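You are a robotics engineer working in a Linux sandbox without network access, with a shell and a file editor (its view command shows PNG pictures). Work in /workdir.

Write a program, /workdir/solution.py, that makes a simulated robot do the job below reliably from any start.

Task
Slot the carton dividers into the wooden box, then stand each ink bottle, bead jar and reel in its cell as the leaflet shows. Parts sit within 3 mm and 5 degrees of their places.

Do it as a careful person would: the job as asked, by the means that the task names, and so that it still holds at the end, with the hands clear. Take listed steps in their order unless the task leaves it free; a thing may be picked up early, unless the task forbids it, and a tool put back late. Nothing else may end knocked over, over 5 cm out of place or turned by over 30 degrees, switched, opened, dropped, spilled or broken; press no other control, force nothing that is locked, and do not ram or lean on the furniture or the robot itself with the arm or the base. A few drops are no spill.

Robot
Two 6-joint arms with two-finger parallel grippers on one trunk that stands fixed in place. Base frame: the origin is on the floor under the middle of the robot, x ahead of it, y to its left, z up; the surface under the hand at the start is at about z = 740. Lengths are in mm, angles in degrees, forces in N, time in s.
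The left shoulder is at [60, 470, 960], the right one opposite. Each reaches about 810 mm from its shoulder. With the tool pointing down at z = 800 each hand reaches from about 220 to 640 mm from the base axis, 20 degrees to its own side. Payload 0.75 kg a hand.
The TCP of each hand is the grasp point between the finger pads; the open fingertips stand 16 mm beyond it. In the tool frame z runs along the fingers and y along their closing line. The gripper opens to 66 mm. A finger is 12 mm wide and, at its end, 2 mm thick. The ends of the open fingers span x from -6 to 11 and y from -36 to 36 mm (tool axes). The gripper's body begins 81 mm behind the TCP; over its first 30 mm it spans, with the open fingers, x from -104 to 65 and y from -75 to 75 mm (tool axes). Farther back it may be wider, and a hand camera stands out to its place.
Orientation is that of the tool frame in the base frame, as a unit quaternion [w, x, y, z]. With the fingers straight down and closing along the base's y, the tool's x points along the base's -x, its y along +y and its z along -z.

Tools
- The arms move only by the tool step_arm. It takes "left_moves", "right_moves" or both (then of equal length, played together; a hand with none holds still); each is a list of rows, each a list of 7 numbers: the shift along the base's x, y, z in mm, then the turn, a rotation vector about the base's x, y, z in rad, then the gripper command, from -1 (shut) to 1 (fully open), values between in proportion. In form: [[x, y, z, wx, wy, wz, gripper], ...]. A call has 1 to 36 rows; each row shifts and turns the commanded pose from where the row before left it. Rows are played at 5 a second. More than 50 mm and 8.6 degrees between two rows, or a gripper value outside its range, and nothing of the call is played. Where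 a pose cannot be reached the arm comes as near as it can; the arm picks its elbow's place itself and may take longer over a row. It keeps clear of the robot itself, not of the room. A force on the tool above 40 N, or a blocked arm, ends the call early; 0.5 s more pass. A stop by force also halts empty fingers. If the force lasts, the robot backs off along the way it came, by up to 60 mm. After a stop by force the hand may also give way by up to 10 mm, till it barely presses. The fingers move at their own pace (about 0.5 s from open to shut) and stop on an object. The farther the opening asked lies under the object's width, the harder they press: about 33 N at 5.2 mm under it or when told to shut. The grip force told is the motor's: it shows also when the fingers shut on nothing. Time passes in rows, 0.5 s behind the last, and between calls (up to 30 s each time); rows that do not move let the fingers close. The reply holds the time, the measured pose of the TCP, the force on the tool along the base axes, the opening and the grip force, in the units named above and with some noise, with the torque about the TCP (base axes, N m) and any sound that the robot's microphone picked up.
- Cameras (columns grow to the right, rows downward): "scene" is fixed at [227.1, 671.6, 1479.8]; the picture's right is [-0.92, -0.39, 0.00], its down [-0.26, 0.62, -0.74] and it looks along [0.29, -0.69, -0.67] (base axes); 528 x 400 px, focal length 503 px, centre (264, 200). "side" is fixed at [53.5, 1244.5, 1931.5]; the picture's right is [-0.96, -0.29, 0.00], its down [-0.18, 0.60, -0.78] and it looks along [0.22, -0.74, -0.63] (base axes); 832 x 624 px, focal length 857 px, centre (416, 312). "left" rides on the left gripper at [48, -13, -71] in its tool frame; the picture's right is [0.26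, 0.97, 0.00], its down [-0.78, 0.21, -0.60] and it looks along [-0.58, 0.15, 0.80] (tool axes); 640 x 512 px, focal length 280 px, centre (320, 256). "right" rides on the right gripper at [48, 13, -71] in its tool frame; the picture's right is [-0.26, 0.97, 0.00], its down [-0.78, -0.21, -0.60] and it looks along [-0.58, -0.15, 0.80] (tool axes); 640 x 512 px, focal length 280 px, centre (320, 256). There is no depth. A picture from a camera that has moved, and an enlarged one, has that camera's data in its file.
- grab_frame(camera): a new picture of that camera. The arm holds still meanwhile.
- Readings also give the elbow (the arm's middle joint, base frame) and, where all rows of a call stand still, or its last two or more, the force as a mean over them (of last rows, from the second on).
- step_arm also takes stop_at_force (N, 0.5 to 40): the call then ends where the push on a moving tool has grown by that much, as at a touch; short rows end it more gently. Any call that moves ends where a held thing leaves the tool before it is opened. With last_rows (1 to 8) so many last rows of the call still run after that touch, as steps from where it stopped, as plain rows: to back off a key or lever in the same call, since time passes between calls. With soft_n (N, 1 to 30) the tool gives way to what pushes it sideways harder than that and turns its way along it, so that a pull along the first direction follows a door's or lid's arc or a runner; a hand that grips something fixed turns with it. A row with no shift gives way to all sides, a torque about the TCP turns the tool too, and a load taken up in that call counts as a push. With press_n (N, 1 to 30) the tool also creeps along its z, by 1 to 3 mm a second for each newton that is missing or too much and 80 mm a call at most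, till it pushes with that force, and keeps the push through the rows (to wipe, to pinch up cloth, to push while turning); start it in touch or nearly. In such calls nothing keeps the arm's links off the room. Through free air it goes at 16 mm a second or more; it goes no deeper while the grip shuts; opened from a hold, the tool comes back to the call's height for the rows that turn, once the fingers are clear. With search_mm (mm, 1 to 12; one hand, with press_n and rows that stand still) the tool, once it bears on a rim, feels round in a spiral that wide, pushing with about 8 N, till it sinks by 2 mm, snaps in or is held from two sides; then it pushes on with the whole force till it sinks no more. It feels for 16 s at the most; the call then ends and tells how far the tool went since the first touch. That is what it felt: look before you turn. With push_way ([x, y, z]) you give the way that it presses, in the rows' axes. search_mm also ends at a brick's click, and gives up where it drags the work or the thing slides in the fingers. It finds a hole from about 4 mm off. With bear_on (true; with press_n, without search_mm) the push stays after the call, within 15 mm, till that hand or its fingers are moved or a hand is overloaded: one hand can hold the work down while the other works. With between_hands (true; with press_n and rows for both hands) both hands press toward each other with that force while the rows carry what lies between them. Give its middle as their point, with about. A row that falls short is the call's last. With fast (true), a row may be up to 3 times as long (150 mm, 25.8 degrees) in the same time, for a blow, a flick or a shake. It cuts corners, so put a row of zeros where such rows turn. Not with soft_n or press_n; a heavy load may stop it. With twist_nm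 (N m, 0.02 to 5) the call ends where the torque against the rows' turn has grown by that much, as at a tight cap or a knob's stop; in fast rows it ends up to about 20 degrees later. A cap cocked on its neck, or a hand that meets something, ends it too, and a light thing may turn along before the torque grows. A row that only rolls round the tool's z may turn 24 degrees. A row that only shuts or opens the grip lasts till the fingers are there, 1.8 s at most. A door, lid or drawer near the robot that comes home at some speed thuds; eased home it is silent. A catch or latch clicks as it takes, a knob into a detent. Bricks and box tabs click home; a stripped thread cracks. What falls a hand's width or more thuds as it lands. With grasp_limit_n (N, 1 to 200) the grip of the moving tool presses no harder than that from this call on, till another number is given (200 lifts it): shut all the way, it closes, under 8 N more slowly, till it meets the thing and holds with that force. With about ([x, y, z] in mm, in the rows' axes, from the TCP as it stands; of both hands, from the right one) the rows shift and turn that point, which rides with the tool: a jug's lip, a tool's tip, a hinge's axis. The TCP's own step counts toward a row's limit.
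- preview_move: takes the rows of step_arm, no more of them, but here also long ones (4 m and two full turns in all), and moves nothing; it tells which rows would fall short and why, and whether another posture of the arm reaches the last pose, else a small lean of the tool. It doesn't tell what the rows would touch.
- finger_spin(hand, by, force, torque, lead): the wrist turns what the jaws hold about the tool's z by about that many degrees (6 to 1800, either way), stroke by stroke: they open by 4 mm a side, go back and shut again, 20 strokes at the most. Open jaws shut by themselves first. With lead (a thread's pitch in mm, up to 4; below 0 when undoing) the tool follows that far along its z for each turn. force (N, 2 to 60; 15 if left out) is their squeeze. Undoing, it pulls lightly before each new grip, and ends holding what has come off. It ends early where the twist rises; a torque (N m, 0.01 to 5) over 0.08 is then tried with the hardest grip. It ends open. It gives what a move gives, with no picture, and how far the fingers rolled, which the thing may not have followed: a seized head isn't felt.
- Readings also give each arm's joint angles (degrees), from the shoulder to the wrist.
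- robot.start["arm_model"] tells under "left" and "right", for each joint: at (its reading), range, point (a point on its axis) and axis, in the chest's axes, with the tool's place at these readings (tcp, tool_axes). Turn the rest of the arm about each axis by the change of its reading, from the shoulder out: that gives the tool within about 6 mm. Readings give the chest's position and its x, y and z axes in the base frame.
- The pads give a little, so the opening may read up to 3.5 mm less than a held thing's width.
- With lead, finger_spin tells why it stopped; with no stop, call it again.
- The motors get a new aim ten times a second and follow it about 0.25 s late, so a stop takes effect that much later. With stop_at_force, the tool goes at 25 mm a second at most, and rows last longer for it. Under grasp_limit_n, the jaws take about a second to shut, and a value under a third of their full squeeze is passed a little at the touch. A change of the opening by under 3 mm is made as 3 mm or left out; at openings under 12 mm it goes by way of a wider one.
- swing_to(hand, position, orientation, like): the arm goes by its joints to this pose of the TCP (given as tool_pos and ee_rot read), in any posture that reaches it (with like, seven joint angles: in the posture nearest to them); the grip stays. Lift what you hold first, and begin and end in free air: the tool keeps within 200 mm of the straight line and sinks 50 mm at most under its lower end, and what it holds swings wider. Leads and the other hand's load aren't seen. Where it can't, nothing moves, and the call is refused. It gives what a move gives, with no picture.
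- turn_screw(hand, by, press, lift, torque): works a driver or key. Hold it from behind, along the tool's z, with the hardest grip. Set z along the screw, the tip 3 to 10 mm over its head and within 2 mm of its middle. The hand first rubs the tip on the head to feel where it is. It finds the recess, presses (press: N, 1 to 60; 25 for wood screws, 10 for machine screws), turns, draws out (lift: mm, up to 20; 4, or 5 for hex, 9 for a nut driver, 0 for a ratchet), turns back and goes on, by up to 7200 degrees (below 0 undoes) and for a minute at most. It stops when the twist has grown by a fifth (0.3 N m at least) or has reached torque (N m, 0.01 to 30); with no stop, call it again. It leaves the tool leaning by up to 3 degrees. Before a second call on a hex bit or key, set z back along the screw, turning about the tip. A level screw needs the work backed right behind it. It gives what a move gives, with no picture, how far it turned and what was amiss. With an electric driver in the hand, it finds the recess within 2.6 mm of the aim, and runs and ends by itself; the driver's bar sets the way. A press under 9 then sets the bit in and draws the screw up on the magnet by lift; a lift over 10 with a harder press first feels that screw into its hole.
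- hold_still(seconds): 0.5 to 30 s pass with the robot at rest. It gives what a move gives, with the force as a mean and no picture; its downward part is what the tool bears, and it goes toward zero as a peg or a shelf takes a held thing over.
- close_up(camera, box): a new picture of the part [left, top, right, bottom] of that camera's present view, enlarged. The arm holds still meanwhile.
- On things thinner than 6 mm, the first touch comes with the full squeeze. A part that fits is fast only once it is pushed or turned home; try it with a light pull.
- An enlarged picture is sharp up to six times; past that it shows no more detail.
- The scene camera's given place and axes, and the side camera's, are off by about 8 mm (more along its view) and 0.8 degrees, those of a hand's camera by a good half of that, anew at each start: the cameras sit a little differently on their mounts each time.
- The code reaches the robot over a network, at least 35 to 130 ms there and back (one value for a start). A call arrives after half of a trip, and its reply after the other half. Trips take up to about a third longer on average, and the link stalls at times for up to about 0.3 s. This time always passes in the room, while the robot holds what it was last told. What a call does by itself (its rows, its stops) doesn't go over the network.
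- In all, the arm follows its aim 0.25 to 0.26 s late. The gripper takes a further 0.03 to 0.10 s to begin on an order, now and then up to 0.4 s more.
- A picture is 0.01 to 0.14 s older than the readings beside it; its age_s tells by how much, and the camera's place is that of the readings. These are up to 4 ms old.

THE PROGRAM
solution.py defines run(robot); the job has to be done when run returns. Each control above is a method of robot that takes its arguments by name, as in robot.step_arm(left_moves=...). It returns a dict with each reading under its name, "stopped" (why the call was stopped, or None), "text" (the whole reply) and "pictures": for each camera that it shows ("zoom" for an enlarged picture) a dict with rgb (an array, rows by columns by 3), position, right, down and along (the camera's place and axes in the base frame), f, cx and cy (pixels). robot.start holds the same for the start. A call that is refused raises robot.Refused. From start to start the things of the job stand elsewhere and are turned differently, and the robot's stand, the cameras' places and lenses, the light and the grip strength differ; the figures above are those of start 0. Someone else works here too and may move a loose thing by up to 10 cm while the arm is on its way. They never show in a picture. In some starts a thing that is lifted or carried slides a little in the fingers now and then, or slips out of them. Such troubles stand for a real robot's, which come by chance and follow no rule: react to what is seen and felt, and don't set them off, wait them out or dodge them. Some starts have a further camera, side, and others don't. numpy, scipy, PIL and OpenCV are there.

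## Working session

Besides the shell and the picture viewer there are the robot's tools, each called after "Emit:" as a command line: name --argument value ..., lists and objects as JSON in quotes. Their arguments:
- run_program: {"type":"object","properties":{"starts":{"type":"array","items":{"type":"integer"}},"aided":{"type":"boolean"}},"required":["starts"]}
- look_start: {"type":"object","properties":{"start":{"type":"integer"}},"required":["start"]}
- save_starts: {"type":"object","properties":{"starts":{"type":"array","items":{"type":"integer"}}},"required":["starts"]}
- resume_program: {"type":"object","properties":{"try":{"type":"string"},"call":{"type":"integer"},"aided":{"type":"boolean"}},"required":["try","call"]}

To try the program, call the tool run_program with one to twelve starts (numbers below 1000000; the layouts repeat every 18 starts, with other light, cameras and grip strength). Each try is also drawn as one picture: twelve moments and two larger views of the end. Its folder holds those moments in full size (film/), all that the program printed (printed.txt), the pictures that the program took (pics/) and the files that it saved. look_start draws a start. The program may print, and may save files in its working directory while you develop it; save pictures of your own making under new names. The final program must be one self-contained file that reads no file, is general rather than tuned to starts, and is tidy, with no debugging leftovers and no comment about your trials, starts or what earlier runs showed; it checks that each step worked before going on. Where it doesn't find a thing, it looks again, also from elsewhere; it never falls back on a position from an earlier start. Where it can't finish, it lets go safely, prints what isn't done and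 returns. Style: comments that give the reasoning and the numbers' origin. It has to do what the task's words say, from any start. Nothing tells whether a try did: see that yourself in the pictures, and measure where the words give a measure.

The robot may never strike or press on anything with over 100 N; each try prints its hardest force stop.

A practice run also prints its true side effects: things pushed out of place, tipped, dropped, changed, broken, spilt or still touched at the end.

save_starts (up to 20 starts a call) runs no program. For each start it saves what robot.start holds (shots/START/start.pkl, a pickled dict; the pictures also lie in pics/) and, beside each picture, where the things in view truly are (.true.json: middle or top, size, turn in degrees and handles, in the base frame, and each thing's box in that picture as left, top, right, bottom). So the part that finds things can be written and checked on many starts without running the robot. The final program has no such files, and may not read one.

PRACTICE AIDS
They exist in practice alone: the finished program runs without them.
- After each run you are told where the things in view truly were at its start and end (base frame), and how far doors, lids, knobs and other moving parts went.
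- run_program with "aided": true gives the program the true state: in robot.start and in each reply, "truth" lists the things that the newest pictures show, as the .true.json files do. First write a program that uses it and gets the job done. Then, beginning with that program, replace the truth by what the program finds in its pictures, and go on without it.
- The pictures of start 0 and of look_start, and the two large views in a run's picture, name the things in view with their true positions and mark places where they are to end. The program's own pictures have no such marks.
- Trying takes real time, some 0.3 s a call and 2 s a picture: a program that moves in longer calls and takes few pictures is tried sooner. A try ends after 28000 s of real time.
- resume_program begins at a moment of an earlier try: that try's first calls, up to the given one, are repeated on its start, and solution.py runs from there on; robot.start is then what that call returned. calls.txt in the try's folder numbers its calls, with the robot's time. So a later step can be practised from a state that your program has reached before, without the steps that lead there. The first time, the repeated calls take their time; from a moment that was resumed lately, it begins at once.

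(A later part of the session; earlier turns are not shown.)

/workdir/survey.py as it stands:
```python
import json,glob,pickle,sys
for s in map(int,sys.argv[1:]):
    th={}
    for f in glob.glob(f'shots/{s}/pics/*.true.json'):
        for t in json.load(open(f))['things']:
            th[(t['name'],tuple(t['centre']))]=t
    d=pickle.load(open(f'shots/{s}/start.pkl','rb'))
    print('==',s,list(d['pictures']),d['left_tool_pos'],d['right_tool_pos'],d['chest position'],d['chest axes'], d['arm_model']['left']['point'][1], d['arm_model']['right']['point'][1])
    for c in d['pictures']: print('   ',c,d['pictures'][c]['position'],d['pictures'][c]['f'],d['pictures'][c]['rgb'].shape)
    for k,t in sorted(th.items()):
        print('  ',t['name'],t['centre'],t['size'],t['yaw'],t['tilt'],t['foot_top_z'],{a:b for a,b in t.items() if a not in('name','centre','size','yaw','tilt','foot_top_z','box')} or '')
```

Emit:
run_program --starts '[0]'

```text
start 0: the program ran to its end; ended at 57 s after 71 calls; force stops 0; side effects: none; picture: runs/004_start0/film.png
truly, at the start (base frame, mm): long divider middle [565.0, 245.0, 760.0], turned -90.0 degrees; long divider middle [605.0, 245.0, 760.0], turned -90.0 degrees; short divider middle [445.0, 245.0, 760.0], turned -90.0 degrees; short divider middle [485.0, 245.0, 760.0], turned -90.0 degrees; short divider middle [525.0, 245.0, 760.0], turned -90.0 degrees; red ink bottle middle [661.0, -35.0, 778.0], turned 47.0 degrees; yellow ink bottle middle [328.0, -10.0, 769.0], turned 44.0 degrees; green ink bottle middle [623.0, -328.0, 778.0], turned 136.0 degrees; blue ink bottle middle [507.0, -339.0, 778.0], turned 79.0 degrees; pink bead jar middle [408.0, -285.0, 772.0], turned 169.0 degrees; teal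 bead jar middle [681.0, 141.0, 772.0], turned -166.0 degrees; purple bead jar middle [651.0, -133.0, 772.0], turned 159.0 degrees; orange bead jar middle [635.0, 84.0, 772.0], turned 15.0 degrees; white thread reel middle [648.0, -197.0, 775.0], turned 157.0 degrees; brown thread reel middle [532.0, -235.0, 775.0], turned 127.0 degrees; grey thread reel middle [685.0, -364.0, 775.0], turned -20.0 degrees
truly, at the end (base frame, mm): long divider middle [565.0, 245.0, 760.0], turned -90.0 degrees; long divider middle [605.0, 245.0, 760.0], turned -90.0 degrees; short divider middle [445.0, 245.0, 760.0], turned -90.0 degrees; short divider middle [485.0, 245.0, 760.0], turned -90.0 degrees; short divider middle [525.0, 245.0, 760.0], turned -90.0 degrees; red ink bottle middle [661.0, -35.0, 778.0], turned 47.0 degrees; yellow ink bottle middle [328.0, -10.0, 769.0], turned 44.0 degrees; green ink bottle middle [623.0, -328.0, 778.0], turned 136.0 degrees; blue ink bottle middle [507.0, -339.0, 778.0], turned 79.0 degrees; pink bead jar middle [408.0, -285.0, 772.0], turned 169.0 degrees; teal bead jar middle [681.0, 141.0, 772.0], turned -166.0 degrees; purple bead jar middle [651.0, -133.0, 772.0], turned 159.0 degrees; orange bead jar middle [635.0, 84.0, 772.0], turned 15.0 degrees; white thread reel middle [648.0, -197.0, 775.0], turned 157.0 degrees; brown thread reel middle [532.0, -235.0, 775.0], turned 127.0 degrees; grey thread reel middle [685.0, -364.0, 775.0], turned -20.0 degrees
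6.9, 3.0, 21.5, -3.1] t 40.3 None [] 1.11
right cmd [480. -50. 833.] err [ -5.8  -2.5 -12.2] [-0.3  1.6  0.6] F [3.4, 3.5, -3.5] w 32.9 [44.9, 38.1, 0.0, 86.9, 3.0, 21.5, -3.1] t 41.1 None [] 0.66
right cmd [480. -50. 834.] err [ -6.   -2.8 -13.3] [-0.5  1.6  0.6] F [3.5, 2.7, -2.8] w 32.9 [44.9, 38.1, 0.0, 86.9, 3.0, 21.6, -3.1] t 41.8 None [] 0.63
right cmd [480. -50. 835.] err [ -6.3  -3.  -14.3] [-0.6  1.7  0.7] F [3.7, 4.2, -4.5] w 32.9 [44.9, 38.1, 0.0, 86.9, 3.0, 21.7, -3.1] t 42.6 None [] 0.56
right cmd [480. -50. 836.] err [ -6.9  -3.6 -15.7] [-0.8  1.9  0.8] F [3.1, 2.6, -4.3] w 32.9 [44.8, 38.0, 0.0, 86.9, 2.9, 22.0, -3.1] t 43.4 None [] 0.67
right cmd [480. -50. 837.] err [ -6.9  -3.6 -16.5] [-0.9  1.9  0.7] F [3.1, 2.9, -3.1] w 32.9 [44.8, 38.0, 0.0, 86.9, 2.9, 22.0, -3.1] t 44.1 None [] 0.8
right cmd [480. -50. 838.] err [ -6.6  -4.  -15.8] [-1.   1.7  0.8] F [2.4, 2.5, -4.3] w 32.9 [44.8, 37.8, 0.0, 86.9, 2.7, 22.3, -3.1] t 44.9 None [] 0.73
right cmd [480. -50. 837.] err [ -6.6  -4.  -14.6] [-1.   1.7  0.8] F [2.9, 3.0, -3.1] w 32.9 [44.8, 37.8, 0.0, 86.9, 2.7, 22.3, -3.1] t 45.6 None [] 1.04
right cmd [480. -50. 836.] err [ -6.4  -3.9 -13.4] [-0.8  1.7  0.8] F [3.0, 2.4, -2.0] w 32.9 [44.8, 37.8, 0.0, 86.9, 2.7, 22.3, -3.0] t 46.4 None [] 0.67
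right cmd [480. -50. 835.] err [ -6.2  -3.6 -11.8] [-0.8  1.6  0.8] F [1.1, 2.0, -2.0] w 32.9 [44.8, 37.7, 0.0, 86.9, 2.7, 22.1, -3.0] t 47.1 None [] 0.67
right cmd [480. -50. 834.] err [ -6.   -3.4 -10.5] [-0.7  1.5  0.8] F [0.8, 1.6, -0.9] w 32.9 [44.8, 37.7, 0.0, 86.9, 2.7, 22.0, -3.0] t 47.9 None [] 0.62
right cmd [480. -50. 833.] err [-5.2 -2.9 -9. ] [-0.5  1.3  0.8] F [2.3, 1.9, -0.1] w 32.9 [44.8, 37.7, 0.0, 86.9, 2.7, 21.8, -3.0] t 48.6 None [] 0.81
right cmd [480. -50. 832.] err [-5.1 -2.5 -7.7] [-0.3  1.3  0.8] F [1.5, 1.5, -0.3] w 32.9 [44.8, 37.7, 0.0, 86.9, 2.9, 21.7, -3.0] t 49.4 None [] 0.75
right cmd [480. -50. 831.] err [-4.8 -2.2 -6.5] [-0.3  1.4  0.6] F [2.3, 3.1, 0.2] w 32.9 [44.8, 37.7, 0.0, 86.9, 2.9, 21.5, -3.0] t 50.2 None [] 0.7
right cmd [480. -50. 830.] err [-4.8 -2.2 -5.5] [-0.3  1.4  0.6] F [1.5, 1.4, 0.4] w 32.9 [44.8, 37.7, 0.0, 86.9, 2.9, 21.5, -3.0] t 50.9 None [] 1.16
left cmd [480. 245. 860.] err [-6.2  4.5 -1.4] [-0.6  0.7  0.1] F [-5.5, 4.1, 0.4] w 65.9 [27.7, 29.8, 0.0, 86.4, 1.0, 64.2, 27.3] t 52.7 None [] 1.64
left cmd [565. 260. 830.] err [-7.4 -0.8 -4.1] [-0.1  2.5 -0. ] F [-8.6, 1.4, 1.0] w 65.9 [15.7, 44.0, 0.0, 69.9, 22.2, 64.7, -83.2] t 56.5 None [] 3.24
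```

```bash
cd /workdir; d=$(ls -d runs/* | tail -1); cat $d/printed.txt; ls $d/pics
```

```text
left cmd [ 260.8  126.7 1086.5] err [-0.6  0.6  0.2] [0.1 0.2 0. ] F [-2.6, 3.4, -2.1] w 65.9 [59.7, 8.8, 0.0, 73.7, 0.1, 99.0, 59.4] t 0.8 None [] 0.73
t: 0.8
left_tool_pos: [260.2, 127.3, 1086.7]
left_ee_rot: [-0.007, 0.002, 1.0, 0.011]
left_ft_force: [-2.6, 3.4, -2.1]
left_mean force: [-1.47, 2.25, -2.28]
left_moment: [-0.04, -0.1, 0.02]
left_gripper_width: 65.9
left_finger_force: 0.1
left_joint angles: [59.7, 8.8, 0.0, 73.7, 0.1, 99.0, 59.4]
left_elbow: [113.1, 380.0, 1247.0]
right_tool_pos: [319.2, -152.2, 1041.2]
right_ee_rot: [-0.006, -0.002, 1.0, -0.008]
right_ft_force: [-1.2, -1.9, -2.4]
right_mean force: [-1.35, -2.29, -1.23]
right_moment: [0.06, -0.04, 0.03]
right_gripper_width: 65.9
right_finger_force: 0.0
right_joint angles: [50.8, 10.7, 0.0, 79.8, 0.0, 90.7, 50.6]
right_elbow: [132.1, -381.0, 1244.2]
left joints allow a turn about the tool's z of: [230.0, -110.0]
chest position: [0.1, 0.0, 960.0]
chest axes: [[1.0, 0.0, 0.0], [0.0, 1.0, 0.0], [0.0, 0.0, 1.0]]
left cmd [ 260.8  126.7 1086.5] err [-0.5  0.5  0.2] [0.1 0.2 0. ] F [-1.3, 3.2, -2.1] w 65.9 [59.7, 8.8, 0.0, 73.7, 0.1, 99.0, 59.4] t 1.6 None [] 0.78
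left cmd [ 260.8  126.7 1086.5] err [-0.5  0.5  0.3] [0.  0.2 0. ] F [-1.6, 2.8, -2.1] w 65.9 [59.7, 8.8, 0.0, 73.7, 0.1, 99.0, 59.4] t 2.4 None [] 0.74
left cmd [400. 350. 950.] err [ 0.5 -0.1  5.1] [-0.5 -0.1  0.2] F [1.3, -0.4, 2.9] w 65.9 [19.2, 3.5, 0.0, 106.2, 0.5, 70.1, 19.2] t 4.9 None [] 2.46
right cmd [ 560. -130.  930.] err [-6.6 -2.3 -5.1] [-0.2  1.1  0.7] F [-5.2, -5.4, 1.0] w 65.9 [41.1, 29.7, 0.0, 84.4, -40.3, 32.9, 58.4] t 7.3 None [] 2.5
taken ['stopped', 'text', 'taken', 'pictures'] 1.4801089763641357
right cmd [ 440. -100.  880.] err [-1.9 -5.4 -0.3] [ 0.1  0.7 -0.4] F [-5.7, -5.4, -0.6] w 65.9 [44.7, 32.6, 0.0, 77.8, -2.3, 60.4, 16.1] t 9.3 None [] 1.95
1.2031476497650146
1.0881164073944092
right cmd [ 440. -100.  880.] err [-2.  -5.1 -0.3] [ 0.3  0.7 -0.4] F [-0.9, -1.9, 1.1] w 32.9 [44.7, 32.6, 0.0, 77.7, -2.2, 60.5, 16.1] t 10.4 None [] 0.91
right cmd [ 440. -100.  880.] err [-2.3 -5.  -1.1] [ 0.1  1.  -0.4] F [-5.5, -6.1, -0.4] w 17.0 [44.7, 32.8, 0.0, 77.5, -2.1, 60.8, 16.1] t 11.5 None [] 0.88
right cmd [ 440. -100.  880.] err [-2.  -4.6 -1. ] [ 0.1  0.9 -0.4] F [-1.7, -2.2, 1.4] w 0.0 [44.8, 32.8, 0.0, 77.5, -2.2, 60.7, 16.1] t 12.7 None [] 1.24
right cmd [480. -50. 830.] err [-3.5 -0.6  2.4] [0.2 0.7 0.5] F [0.3, 0.6, 3.1] w 32.9 [44.9, 37.0, 0.0, 86.7, 2.4, 21.7, -2.4] t 14.3 None [] 1.68
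right cmd [481. -50. 830.] err [-5.2 -0.3  0.4] [0.3 0.9 0.8] F [-2.6, -1.6, 2.0] w 32.9 [44.9, 37.3, 0.0, 86.8, 3.0, 21.5, -3.1] t 15.2 None [] 0.66
right cmd [482. -50. 830.] err [-5.5 -0.9  0.1] [0.3 0.9 0.6] F [-3.0, -1.2, 1.4] w 32.9 [44.8, 37.3, 0.0, 86.8, 3.2, 21.5, -3.3] t 16.0 None [] 0.67
right cmd [483. -50. 830.] err [-7.  -1.4 -2.4] [0.1 1.1 0.7] F [-5.3, -3.1, 0.3] w 32.9 [44.8, 37.5, 0.0, 86.8, 3.2, 21.5, -3.3] t 16.7 None [] 0.75
right cmd [484. -50. 830.] err [-7.  -2.5 -2.9] [-0.1  1.2  0.7] F [-4.1, -3.6, 1.0] w 32.9 [44.6, 37.6, 0.0, 86.8, 3.5, 21.5, -3.7] t 17.5 None [] 0.62
right cmd [485. -50. 830.] err [-7.8 -2.4 -2.8] [-0.1  1.2  0.7] F [-5.8, -5.0, 2.2] w 32.9 [44.6, 37.6, 0.0, 86.7, 3.5, 21.6, -3.7] t 18.2 None [] 0.78
right cmd [486. -50. 830.] err [-7.6 -2.3 -2.6] [-0.1  1.2  0.7] F [-6.6, -3.8, 1.4] w 32.9 [44.5, 37.7, 0.0, 86.4, 3.6, 21.8, -3.9] t 19.0 None [] 1.08
right cmd [487. -50. 830.] err [-7.5 -2.2 -3.2] [-0.1  1.2  0.7] F [-5.4, -4.0, 1.3] w 32.9 [44.4, 37.9, 0.0, 86.2, 3.7, 21.8, -4.1] t 19.8 None [] 0.94
right cmd [488. -50. 830.] err [-7.4 -1.3 -2.5] [-0.1  1.2  0.7] F [-5.7, -6.1, 2.2] w 32.9 [44.4, 38.1, 0.0, 85.7, 3.8, 22.1, -4.1] t 20.5 None [] 0.69
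right cmd [487. -50. 830.] err [-6.2 -1.4 -2.6] [-0.1  1.2  0.7] F [-3.1, -3.4, 1.0] w 32.9 [44.4, 38.1, 0.0, 85.7, 3.8, 22.1, -4.2] t 21.3 None [] 0.58
right cmd [486. -50. 830.] err [-5.1 -1.4 -2.6] [-0.1  1.2  0.7] F [-3.3, -2.6, 1.4] w 32.9 [44.4, 38.1, 0.0, 85.7, 3.8, 22.1, -4.2] t 22.1 None [] 0.69
right cmd [485. -50. 830.] err [-3.7 -1.4 -2.5] [0.  1.  0.7] F [1.8, 2.0, 0.7] w 32.9 [44.4, 38.1, 0.0, 85.7, 3.7, 22.0, -4.1] t 22.8 None [] 0.92
right cmd [484. -50. 830.] err [-2.9 -1.7 -3. ] [0.  1.  0.7] F [3.6, 2.1, -0.4] w 32.9 [44.4, 38.1, 0.0, 85.8, 3.7, 21.9, -4.1] t 23.6 None [] 0.76
right cmd [483. -50. 830.] err [-1.7 -1.8 -3. ] [0.  0.9 0.8] F [2.5, 2.4, 1.8] w 32.9 [44.4, 38.1, 0.0, 85.8, 3.5, 21.8, -4.1] t 24.3 None [] 1.05
right cmd [482. -50. 830.] err [-1.9 -3.2 -5.6] [-0.2  1.1  0.6] F [3.2, 3.0, -0.2] w 32.9 [44.4, 38.1, 0.0, 86.2, 3.4, 21.6, -3.8] t 25.1 None [] 0.72
right cmd [481. -50. 830.] err [-1.6 -3.7 -6.6] [-0.2  1.1  0.5] F [2.9, 3.3, -0.2] w 32.9 [44.4, 38.1, 0.0, 86.4, 3.2, 21.5, -3.7] t 25.9 None [] 0.78
right cmd [480. -50. 830.] err [-1.1 -4.8 -7.4] [-0.3  1.2  0.5] F [4.2, 2.1, -1.2] w 32.9 [44.4, 38.1, 0.0, 86.6, 3.1, 21.5, -3.5] t 26.6 None [] 0.69
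right cmd [480. -49. 830.] err [-1.1 -5.9 -7.4] [-0.4  1.2  0.4] F [3.6, 2.1, -0.8] w 32.9 [44.4, 38.1, 0.0, 86.6, 3.0, 21.5, -3.3] t 27.4 None [] 0.6
right cmd [480. -48. 830.] err [-1.2 -6.9 -7.4] [-0.4  1.2  0.4] F [-1.2, -0.9, -1.1] w 32.9 [44.4, 38.1, 0.0, 86.6, 2.8, 21.5, -3.2] t 28.1 None [] 0.7
right cmd [480. -47. 830.] err [-1.9 -7.3 -7.3] [-0.4  1.3  0.4] F [-0.6, -2.0, -0.8] w 32.9 [44.5, 38.1, 0.0, 86.6, 2.7, 21.5, -2.9] t 28.9 None [] 0.61
right cmd [480. -46. 830.] err [-2.3 -8.2 -7.4] [-0.5  1.3  0.3] F [-2.9, -3.3, -0.4] w 32.9 [44.5, 38.1, 0.0, 86.6, 2.5, 21.7, -2.7] t 29.7 None [] 1.23
right cmd [480. -45. 830.] err [-3.2 -8.1 -7.3] [-0.5  1.3  0.3] F [-3.0, -4.8, 0.4] w 32.9 [44.7, 38.1, 0.0, 86.5, 2.3, 21.7, -2.4] t 30.4 None [] 0.57
right cmd [480. -44. 830.] err [-2.3 -7.3 -5.1] [-0.3  1.1  0.3] F [-4.3, -4.8, 0.5] w 32.9 [44.8, 38.1, 0.0, 86.2, 2.1, 21.8, -2.1] t 31.2 None [] 0.75
right cmd [480. -43. 830.] err [-1.6 -7.5 -4.2] [-0.3  1.   0.3] F [-3.9, -4.5, 1.1] w 32.9 [44.8, 38.1, 0.0, 86.0, 2.1, 21.9, -2.1] t 31.9 None [] 0.69
right cmd [480. -42. 830.] err [-1.2 -7.4 -2.8] [-0.1  0.9  0.4] F [-5.1, -5.2, 1.0] w 32.9 [44.9, 38.1, 0.0, 85.7, 2.0, 22.0, -2.0] t 32.7 None [] 0.67
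right cmd [480. -43. 830.] err [-1.2 -6.2 -2.7] [-0.1  0.9  0.4] F [-3.1, -3.1, 0.7] w 32.9 [44.9, 38.1, 0.0, 85.7, 2.0, 22.0, -2.0] t 33.5 None [] 0.67
right cmd [480. -44. 830.] err [-1.2 -5.2 -2.7] [-0.1  0.9  0.4] F [-0.8, -1.8, 0.6] w 32.9 [44.9, 38.1, 0.0, 85.7, 2.0, 22.0, -2.0] t 34.2 None [] 0.58
right cmd [480. -45. 830.] err [-1.2 -3.9 -2.7] [-0.1  1.   0.2] F [1.4, 2.8, 1.5] w 32.9 [44.9, 38.1, 0.0, 85.7, 2.1, 21.9, -2.0] t 35.0 None [] 1.23
right cmd [480. -46. 830.] err [-1.2 -2.8 -2.7] [0.  1.  0.3] F [2.0, 2.7, 0.3] w 32.9 [44.9, 38.1, 0.0, 85.7, 2.2, 21.9, -2.0] t 35.7 None [] 0.77
right cmd [480. -47. 830.] err [-1.9 -2.1 -3.3] [0.  1.  0.3] F [2.5, 3.4, -0.2] w 32.9 [44.9, 38.1, 0.0, 85.8, 2.4, 21.8, -2.2] t 36.5 None [] 0.82
right cmd [480. -48. 830.] err [-2.8 -1.6 -5.2] [0.  1.2 0.5] F [2.1, 2.7, -0.2] w 32.9 [44.9, 38.1, 0.0, 86.1, 2.5, 21.6, -2.4] t 37.3 None [] 0.64
right cmd [480. -49. 830.] err [-3.8 -1.5 -6.4] [-0.1  1.3  0.6] F [2.3, 2.7, -0.7] w 32.9 [44.9, 38.1, 0.0, 86.4, 2.8, 21.5, -2.7] t 38.0 None [] 0.6
right cmd [480. -50. 830.] err [-4.8 -1.  -7.5] [-0.2  1.3  0.7] F [3.4, 4.4, -0.6] w 32.9 [44.9, 38.1, 0.0, 86.6, 3.0, 21.5, -3.0] t 38.8 None [] 0.69
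right cmd [480. -50. 831.] err [-4.8 -1.1 -8.6] [-0.3  1.5  0.6] F [2.6, 4.2, -1.1] w 32.9 [44.9, 38.1, 0.0, 86.6, 3.0, 21.5, -3.0] t 39.5 None [] 0.58
right cmd [480. -50. 832.] err [ -5.8  -2.3 -11.2] [-0.3  1.6  0.6] F [4.2, 5.2, -1.0] w 32.9 [44.9, 38.1, 0.0, 86.9, 3.0, 21.5, -3.1] t 40.3 None [] 1.11
right cmd [480. -50. 833.] err [ -5.8  -2.5 -12.2] [-0.3  1.6  0.6] F [3.4, 3.5, -3.5] w 32.9 [44.9, 38.1, 0.0, 86.9, 3.0, 21.5, -3.1] t 41.1 None [] 0.66
right cmd [480. -50. 834.] err [ -6.   -2.8 -13.3] [-0.5  1.6  0.6] F [3.5, 2.7, -2.8] w 32.9 [44.9, 38.1, 0.0, 86.9, 3.0, 21.6, -3.1] t 41.8 None [] 0.63
right cmd [480. -50. 835.] err [ -6.3  -3.  -14.3] [-0.6  1.7  0.7] F [3.7, 4.2, -4.5] w 32.9 [44.9, 38.1, 0.0, 86.9, 3.0, 21.7, -3.1] t 42.6 None [] 0.56
right cmd [480. -50. 836.] err [ -6.9  -3.6 -15.7] [-0.8  1.9  0.8] F [3.1, 2.6, -4.3] w 32.9 [44.8, 38.0, 0.0, 86.9, 2.9, 22.0, -3.1] t 43.4 None [] 0.67
right cmd [480. -50. 837.] err [ -6.9  -3.6 -16.5] [-0.9  1.9  0.7] F [3.1, 2.9, -3.1] w 32.9 [44.8, 38.0, 0.0, 86.9, 2.9, 22.0, -3.1] t 44.1 None [] 0.8
right cmd [480. -50. 838.] err [ -6.6  -4.  -15.8] [-1.   1.7  0.8] F [2.4, 2.5, -4.3] w 32.9 [44.8, 37.8, 0.0, 86.9, 2.7, 22.3, -3.1] t 44.9 None [] 0.73
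right cmd [480. -50. 837.] err [ -6.6  -4.  -14.6] [-1.   1.7  0.8] F [2.9, 3.0, -3.1] w 32.9 [44.8, 37.8, 0.0, 86.9, 2.7, 22.3, -3.1] t 45.6 None [] 1.04
right cmd [480. -50. 836.] err [ -6.4  -3.9 -13.4] [-0.8  1.7  0.8] F [3.0, 2.4, -2.0] w 32.9 [44.8, 37.8, 0.0, 86.9, 2.7, 22.3, -3.0] t 46.4 None [] 0.67
right cmd [480. -50. 835.] err [ -6.2  -3.6 -11.8] [-0.8  1.6  0.8] F [1.1, 2.0, -2.0] w 32.9 [44.8, 37.7, 0.0, 86.9, 2.7, 22.1, -3.0] t 47.1 None [] 0.67
right cmd [480. -50. 834.] err [ -6.   -3.4 -10.5] [-0.7  1.5  0.8] F [0.8, 1.6, -0.9] w 32.9 [44.8, 37.7, 0.0, 86.9, 2.7, 22.0, -3.0] t 47.9 None [] 0.62
right cmd [480. -50. 833.] err [-5.2 -2.9 -9. ] [-0.5  1.3  0.8] F [2.3, 1.9, -0.1] w 32.9 [44.8, 37.7, 0.0, 86.9, 2.7, 21.8, -3.0] t 48.6 None [] 0.81
right cmd [480. -50. 832.] err [-5.1 -2.5 -7.7] [-0.3  1.3  0.8] F [1.5, 1.5, -0.3] w 32.9 [44.8, 37.7, 0.0, 86.9, 2.9, 21.7, -3.0] t 49.4 None [] 0.75
right cmd [480. -50. 831.] err [-4.8 -2.2 -6.5] [-0.3  1.4  0.6] F [2.3, 3.1, 0.2] w 32.9 [44.8, 37.7, 0.0, 86.9, 2.9, 21.5, -3.0] t 50.2 None [] 0.7
right cmd [480. -50. 830.] err [-4.8 -2.2 -5.5] [-0.3  1.4  0.6] F [1.5, 1.4, 0.4] w 32.9 [44.8, 37.7, 0.0, 86.9, 2.9, 21.5, -3.0] t 50.9 None [] 1.16
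left cmd [480. 245. 860.] err [-6.2  4.5 -1.4] [-0.6  0.7  0.1] F [-5.5, 4.1, 0.4] w 65.9 [27.7, 29.8, 0.0, 86.4, 1.0, 64.2, 27.3] t 52.7 None [] 1.64
left cmd [565. 260. 830.] err [-7.4 -0.8 -4.1] [-0.1  2.5 -0. ] F [-8.6, 1.4, 1.0] w 65.9 [15.7, 44.0, 0.0, 69.9, 22.2, 64.7, -83.2] t 56.5 None [] 3.24
000_left.json
000_left.png
000_right.json
000_right.png
000_scene.json
000_scene.png
000_side.json
000_side.png
007_right.json
007_right.png
009_right.json
009_right.png
010_zoom.json
010_zoom.png
012_right.json
012_right.png
014_right.json
014_right.png
017_right.json
017_right.png
019_right.json
019_right.png
020_zoom.json
020_zoom.png
077_left.json
077_left.png
080_left.json
080_left.png
081_scene.json
081_scene.png
```

```bash
cd /workdir; cat > mont.py <<'E'
import sys
from PIL import Image, ImageDraw
def mont(out,files,cols=2,w=640):
    ims=[Image.open(f).convert('RGB') if isinstance(f,str) else Image.fromarray(f) for f in files]
    h=int(w*0.8)
    W=Image.new('RGB',(w*cols,h*((len(ims)+cols-1)//cols)))
    for i,im in enumerate(ims):
        s=min(w/im.width,h/im.height); im=im.resize((int(im.width*s),int(im.height*s)),Image.LANCZOS)
        if isinstance(files[i],str): ImageDraw.Draw(im).text((3,3),'/'.join(files[i].split('/')[-3::2]),fill=(255,255,0))
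        W.paste(im,(i%cols*w,i//cols*h))
    W.save(out)
if __name__=='__main__':
    mont('/workdir/pics/m.png',sys.argv[3:],int(sys.argv[1]),int(sys.argv[2]))
E
cd runs/004_start0/pics; python3 /workdir/mont.py 3 640 007_right.png 009_right.png 010_zoom.png 012_right.png 017_right.png 019_right.png 020_zoom.png 077_left.png 080_left.png
```

```text
(no output)
```

View /workdir/pics/m.png

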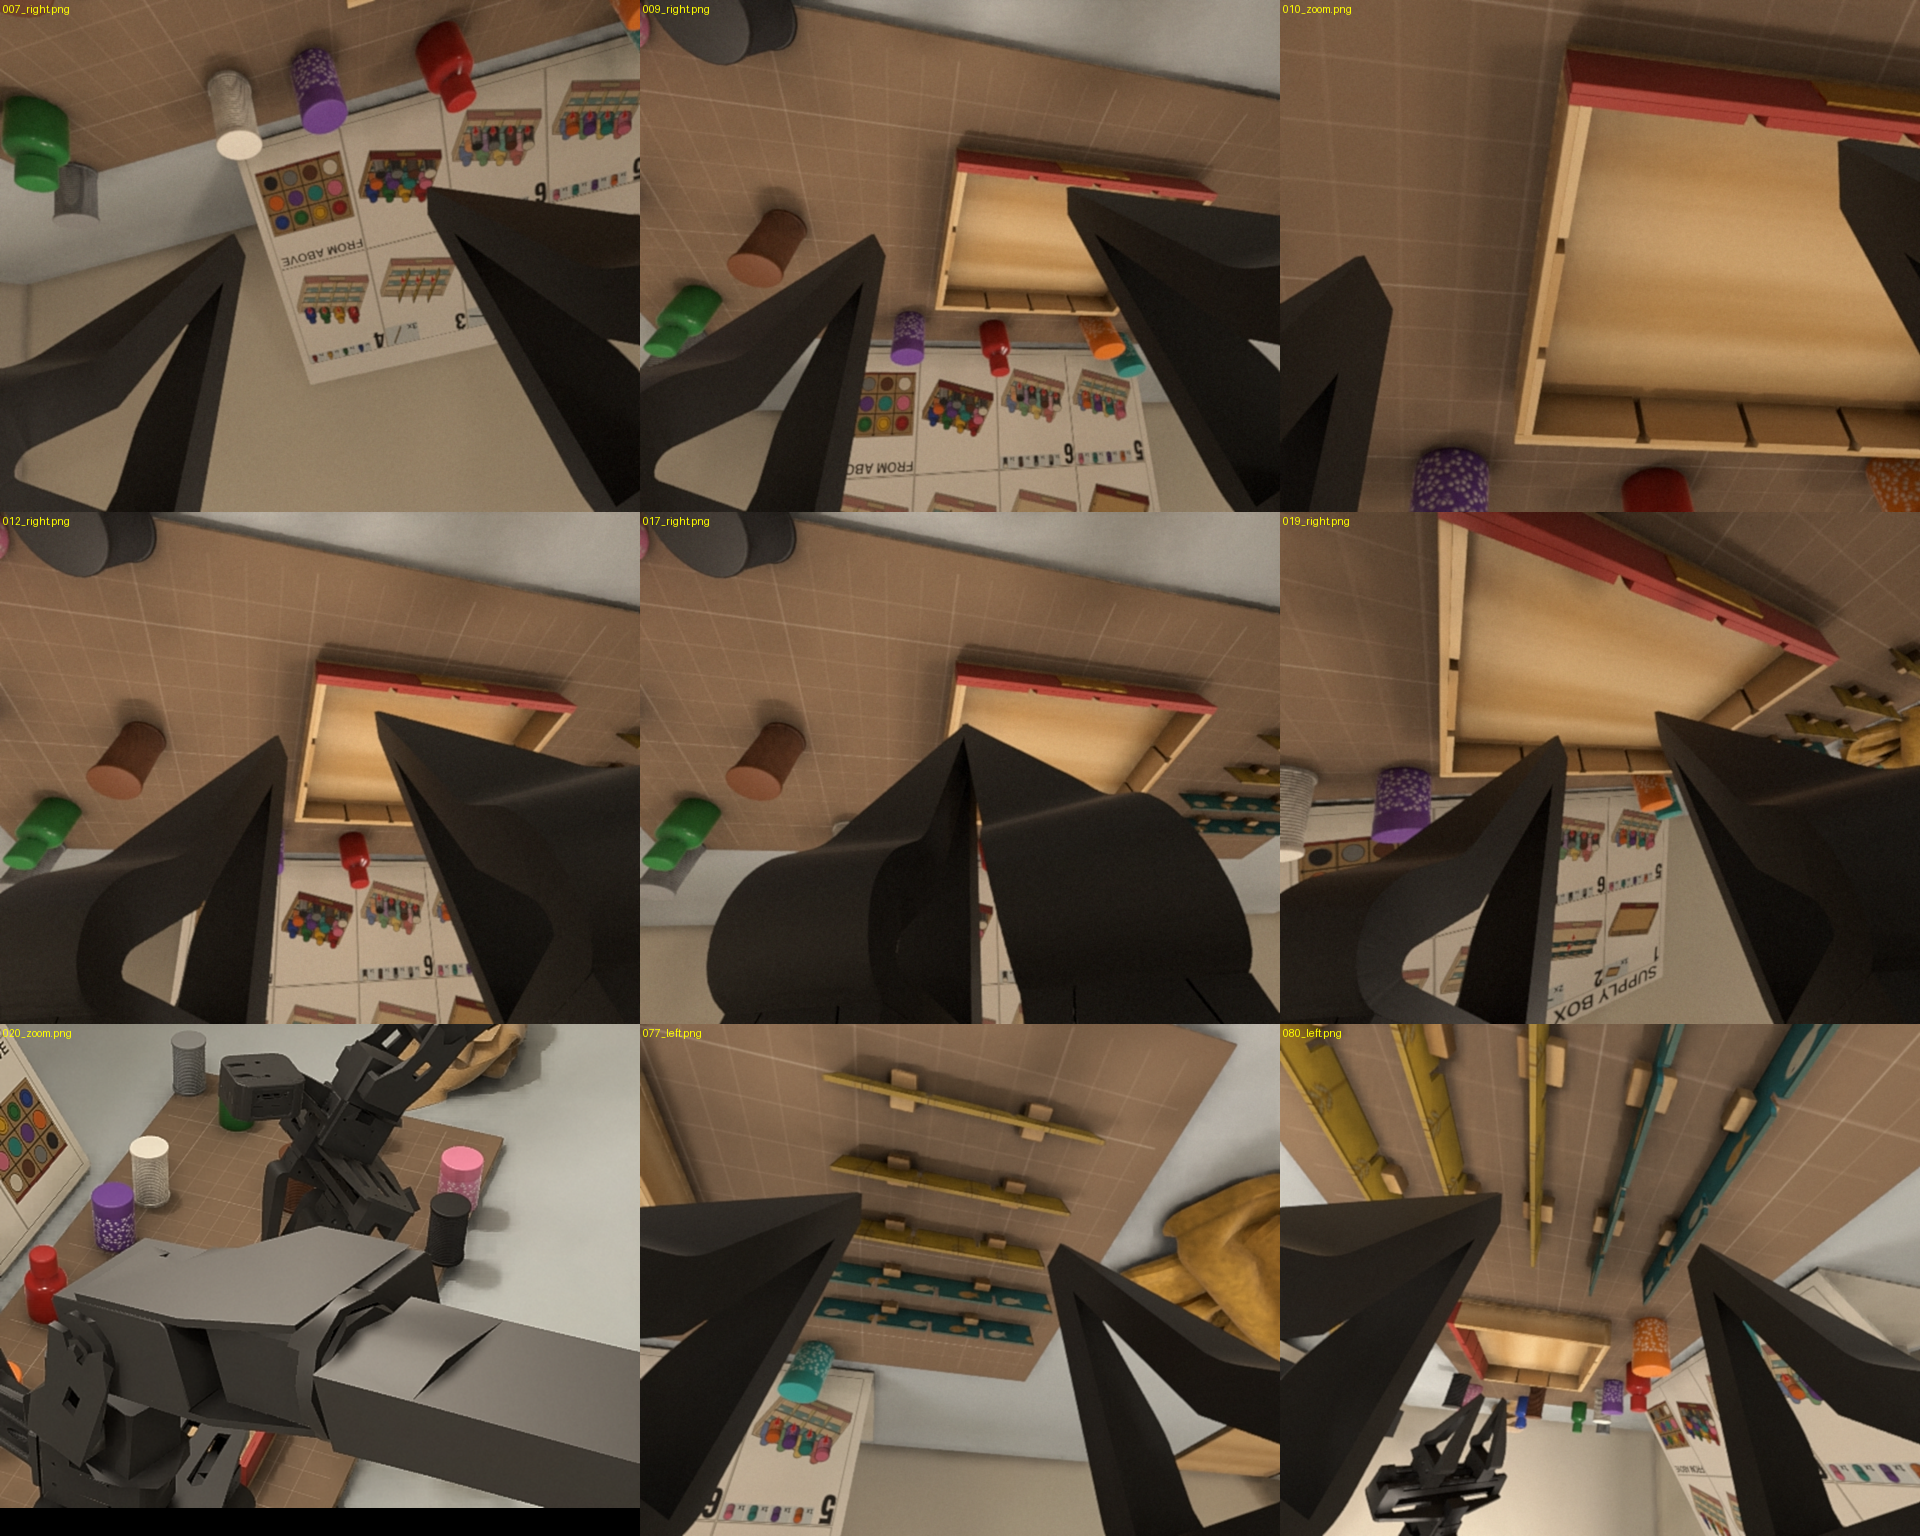

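```bash
mkdir -p /workdir/src /workdir/exp; cd /workdir
cat > src/kin0.py <<'E'
import numpy as np, pickle, time
from scipy.spatial.transform import Rotation as Rot
UPPER=np.hypot(59.55,300.); UPPER_ANG=np.arctan2(300.,59.55); FORE=300.; HAND=199.74
TOOL=np.array([[0,0,1.],[0,1,0],[-1,0,0]])
def rx(a): c,s=np.cos(a),np.sin(a); return np.array([[1,0,0],[0,c,-s],[0,s,c]])
def ry(a): c,s=np.cos(a),np.sin(a); return np.array([[c,0,s],[0,1,0],[-s,0,c]])
def rz(a): c,s=np.cos(a),np.sin(a); return np.array([[c,-s,0],[s,c,0],[0,0,1]])
def q2R(q): return Rot.from_quat([q[1],q[2],q[3],q[0]]).as_matrix()
SH={'left':np.array([60,470,960.]),'right':np.array([60,-470,960.])}
SG={'left':-1,'right':1}
def canon(h,j):
    j=np.radians(j); s=SG[h]; return np.array([s*j[0],j[1],j[3],s*j[4],j[5],s*j[6]])
def fk(h,q,full=False):
    A=rz(q[0]); e=SH[h]+A@ry(q[1]-UPPER_ANG)[:,0]*UPPER
    B=A@ry(q[1]+q[2]-np.pi/2); w=e+B[:,0]*FORE
    R=B@rx(q[3])@ry(q[4])@rx(q[5])@TOOL
    p=w+R[:,2]*HAND
    return (p,R,e,w) if full else (p,R)
def ik(h,p,R):
    w=p-R[:,2]*HAND-SH[h]; d=np.linalg.norm(w)
    if d>UPPER+FORE: return None
    q0=np.arctan2(w[1],w[0]); el=np.arctan2(w[2],np.hypot(w[0],w[1]))
    a=np.arccos((UPPER**2+d*d-FORE**2)/(2*UPPER*d)); b=np.arccos((FORE**2+d*d-UPPER**2)/(2*FORE*d))
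    q1=UPPER_ANG-el-a; q2=np.pi/2-q1-(el-b)
    M=(rz(q0)@ry(q1+q2-np.pi/2)).T@R@TOOL.T
    q4=np.arccos(np.clip(M[0,0],-1,1)); q3=np.arctan2(M[1,0],-M[2,0]); q5=np.arctan2(M[0,1],M[0,2])
    return np.array([q0,q1,q2,q3,q4,q5])
DOWN=np.diag([-1.,1,-1])
def ori(az,lean,roll=0): return rz(np.radians(az))@ry(-np.radians(lean))@DOWN@rz(np.radians(roll))
class Rig:
    def __init__(s,robot):
        s.robot=robot; s.r=robot.start; s.n=0; s.log=[]
        s.p={h:np.array(s.r[h+'_tool_pos']) for h in SH}; s.R={h:q2R(s.r[h+'_ee_rot']) for h in SH}
        s.q={h:ik(h,s.p[h],s.R[h]) for h in SH}; s.g={h:1. for h in SH}
        s.rec('start',s.r)
    def rec(s,kind,r,**k):
        s.log.append(dict(n=s.n,kind=kind,r={a:b for a,b in s.r.items() if a not in('pictures','truth')},q={h:s.q[h].copy() for h in SH},**k))
    def rows(s,h,qs):
        out=[]
        for q in qs:
            p,R=fk(h,q); out.append([*map(float,p-s.p[h]),*map(float,Rot.from_matrix(R@s.R[h].T).as_rotvec()),s.g[h]]); s.p[h]=p;s.R[h]=R;s.q[h]=q.copy()
        return out
    def play(s,paths,tag='',**k):
        n=len(next(iter(paths.values())))
        for i in range(0,n,36):
            s.r=s.robot.step_arm(**{h+'_moves':s.rows(h,qs[i:i+36]) for h,qs in paths.items()},**k); s.n+=1; s.rec('move',s.r,tag=tag)
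            if s.r['stopped']: print('STOP',s.n,s.r['stopped'])
    def go(s,hold=0,tag='',**tq):
        n=1
        while True:
            ok=True
            for h,q in tq.items():
                P=[fk(h,s.q[h]+(q-s.q[h])*t) for t in np.linspace(0,1,n+1)]
                for a,b in zip(P,P[1:]):
                    if np.linalg.norm(a[0]-b[0])>45 or Rot.from_matrix(a[1]@b[1].T).magnitude()>0.145: ok=False
            if ok: break
            n+=1
        s.play({h:[s.q[h]+(q-s.q[h])*t for t in np.linspace(0,1,n+1)[1:]]+[q]*hold for h,q in tq.items()},tag)
    def pic(s,c,box=None,tag=''):
        r=s.robot.grab_frame(camera=c) if box is None else s.robot.close_up(camera=c,box=box)
        s.n+=1; s.rec('pic',r,cam=c,box=box,tag=tag); return r['pictures'][c if box is None else 'zoom']
    def save(s): pickle.dump(s.log,open('log.pkl','wb'))
E
cat > exp/collect.py <<'E'
def run(robot):
    G=Rig(robot); rng=np.random.default_rng(1)
    def Q(h,x,y,z,lean,daz=0,roll=0):
        s=SG[h]; p=np.array([x,-s*y,z],float); d=p-SH[h]
        q=ik(h,p,ori(np.degrees(np.arctan2(d[1],d[0]))+s*daz,lean,s*roll)); assert q is not None,(h,x,y,z,lean)
        return q
    def both(*a,**k):
        G.go(left=Q('left',*a,**k),right=Q('right',*a,**k),hold=1); G.pic('left');G.pic('right')
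    both(450,250,1000,0,-30)
    for g in (1,0,-0.5,-1):
        G.g={'left':g,'right':g}; G.go(hold=3,**G.q)
        for h in SH: G.pic(h,[180,130,460,354],tag='fing')
    G.g={'left':1,'right':1}
    both(560,250,950,0,-20)
    both(560,250,880,20,0)
    both(620,200,880,40,0)
    both(520,250,870,10,0,-60)
    both(520,250,900,20,0,-120)
    both(560,200,930,30,0,-165)
    both(420,300,880,0,0,40)
    both(560,250,870,25,25,0)
    q0={h:G.q[h].copy() for h in SH}
    for k in [1,2,3,4,5,4,3,2,1,0,-1,-2,-3,-2,-1,0,1,2,3]:
        G.go(tag='tri',**{h:q0[h]+np.radians(0.25)*k*np.array([1,1,-1,1,1,1]) for h in SH})
        if k in (5,3,1,-1,-3): G.pic('right',tag='tri')
    G.go(left=Q('left',400,350,950,0),right=Q('right',560,130,930,45,-25),hold=1); G.pic('right')
    P=G.pic('right')
    G.go(right=Q('right',500,70,900,15),hold=1); G.pic('right')
    G.go(right=Q('right',520,20,860,30),hold=1); G.pic('right')
    G.go(right=Q('right',520,20,920,30,0,-160),hold=1); G.pic('right')
    G.go(right=Q('right',400,350,950,0))
    G.go(left=Q('left',500,50,900,15),hold=1); G.pic('left')
    G.go(left=Q('left',520,0,860,35),hold=1); G.pic('left')
    G.save()
E
cat src/kin0.py exp/collect.py > solution.py; python3 -c "
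exec(open('src/kin0.py').read())
d=pickle.load(open('shots/0/start.pkl','rb'))
for h in SH:
    q=canon(h,d['arm_model'][h]['at']); p,R=fk(h,q); print(p,d['arm_model'][h]['tcp'],R.T.round(4).tolist(),d['arm_model'][h]['tool_axes'],np.degrees(ik(h,p,R)-q))
class Fake:
    start=d
    def step_arm(s,**k): return d
    def grab_frame(s,camera): return d
    def close_up(s,**k): return {'pictures':{'zoom':0}}
exec(open('exp/collect.py').read()); run(Fake())
for l in pickle.load(open('log.pkl','rb')):
    if l['kind']=='move' and l['tag']=='' : print(np.degrees(l['q']['right']).round())
"; rm log.pkl
```

```text
[ 260.85891345  126.47923537 1086.59692461] [260.9, 126.5, 126.6] [[-0.9999, 0.0047, 0.0115], [0.0049, 0.9998, 0.0184], [-0.0114, 0.0184, -0.9998]] [[-0.9999, 0.0039, 0.0106], [0.0041, 0.9998, 0.0184], [-0.0105, 0.0184, -0.9998]] [ 0.00000000e+00 -2.70347148e-14 -1.27222187e-14 -5.34233794e-16
  3.81666562e-14  0.00000000e+00]
[ 319.26064995 -151.8914035  1041.24442174] [319.3, -151.9, 81.2] [[-0.9999, -0.0043, 0.0129], [-0.0045, 0.9999, -0.0151], [-0.0128, -0.0152, -0.9998]] [[-0.9999, -0.0034, 0.0122], [-0.0036, 0.9999, -0.0152], [-0.0121, -0.0152, -0.9998]] [-6.36110936e-15  1.27222187e-14 -3.81666562e-14 -1.55300522e-17
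  2.54444375e-14 -6.36110936e-15]
[29. 18. 77.  0. 85. 30.]
[29. 18. 77.  0. 85. 30.]
[29. 18. 77.  0. 85. 30.]
[29. 18. 77.  0. 85. 30.]
[29. 18. 77.  0. 85. 30.]
[24. 42. 46.  0. 92. 20.]
[24. 30. 83.  0. 46.  0.]
[26. 36. 80.  0. 23. -0.]
[ 26.  30.  84.   0.  56. -60.]
[  26.   22.   93.    0.   45. -120.]
[  28.   26.   83.   -0.   41. -165.]
[ 25.  16. 105.   0.  59.  40.]
[ 19.  31.  86.  18.  42. -41.]
[ 41.  31.  82. -42.  34.  61.]
[42. 43. 57.  0. 66. -0.]
[44. 46. 61. -0. 42.  0.]
[  44.   43.   56.   -0.   51. -160.]
[ 19.   4. 107.   0.  69.   0.]
[ 19.   4. 107.   0.  69.   0.]
[ 19.   4. 107.   0.  69.   0.]
```

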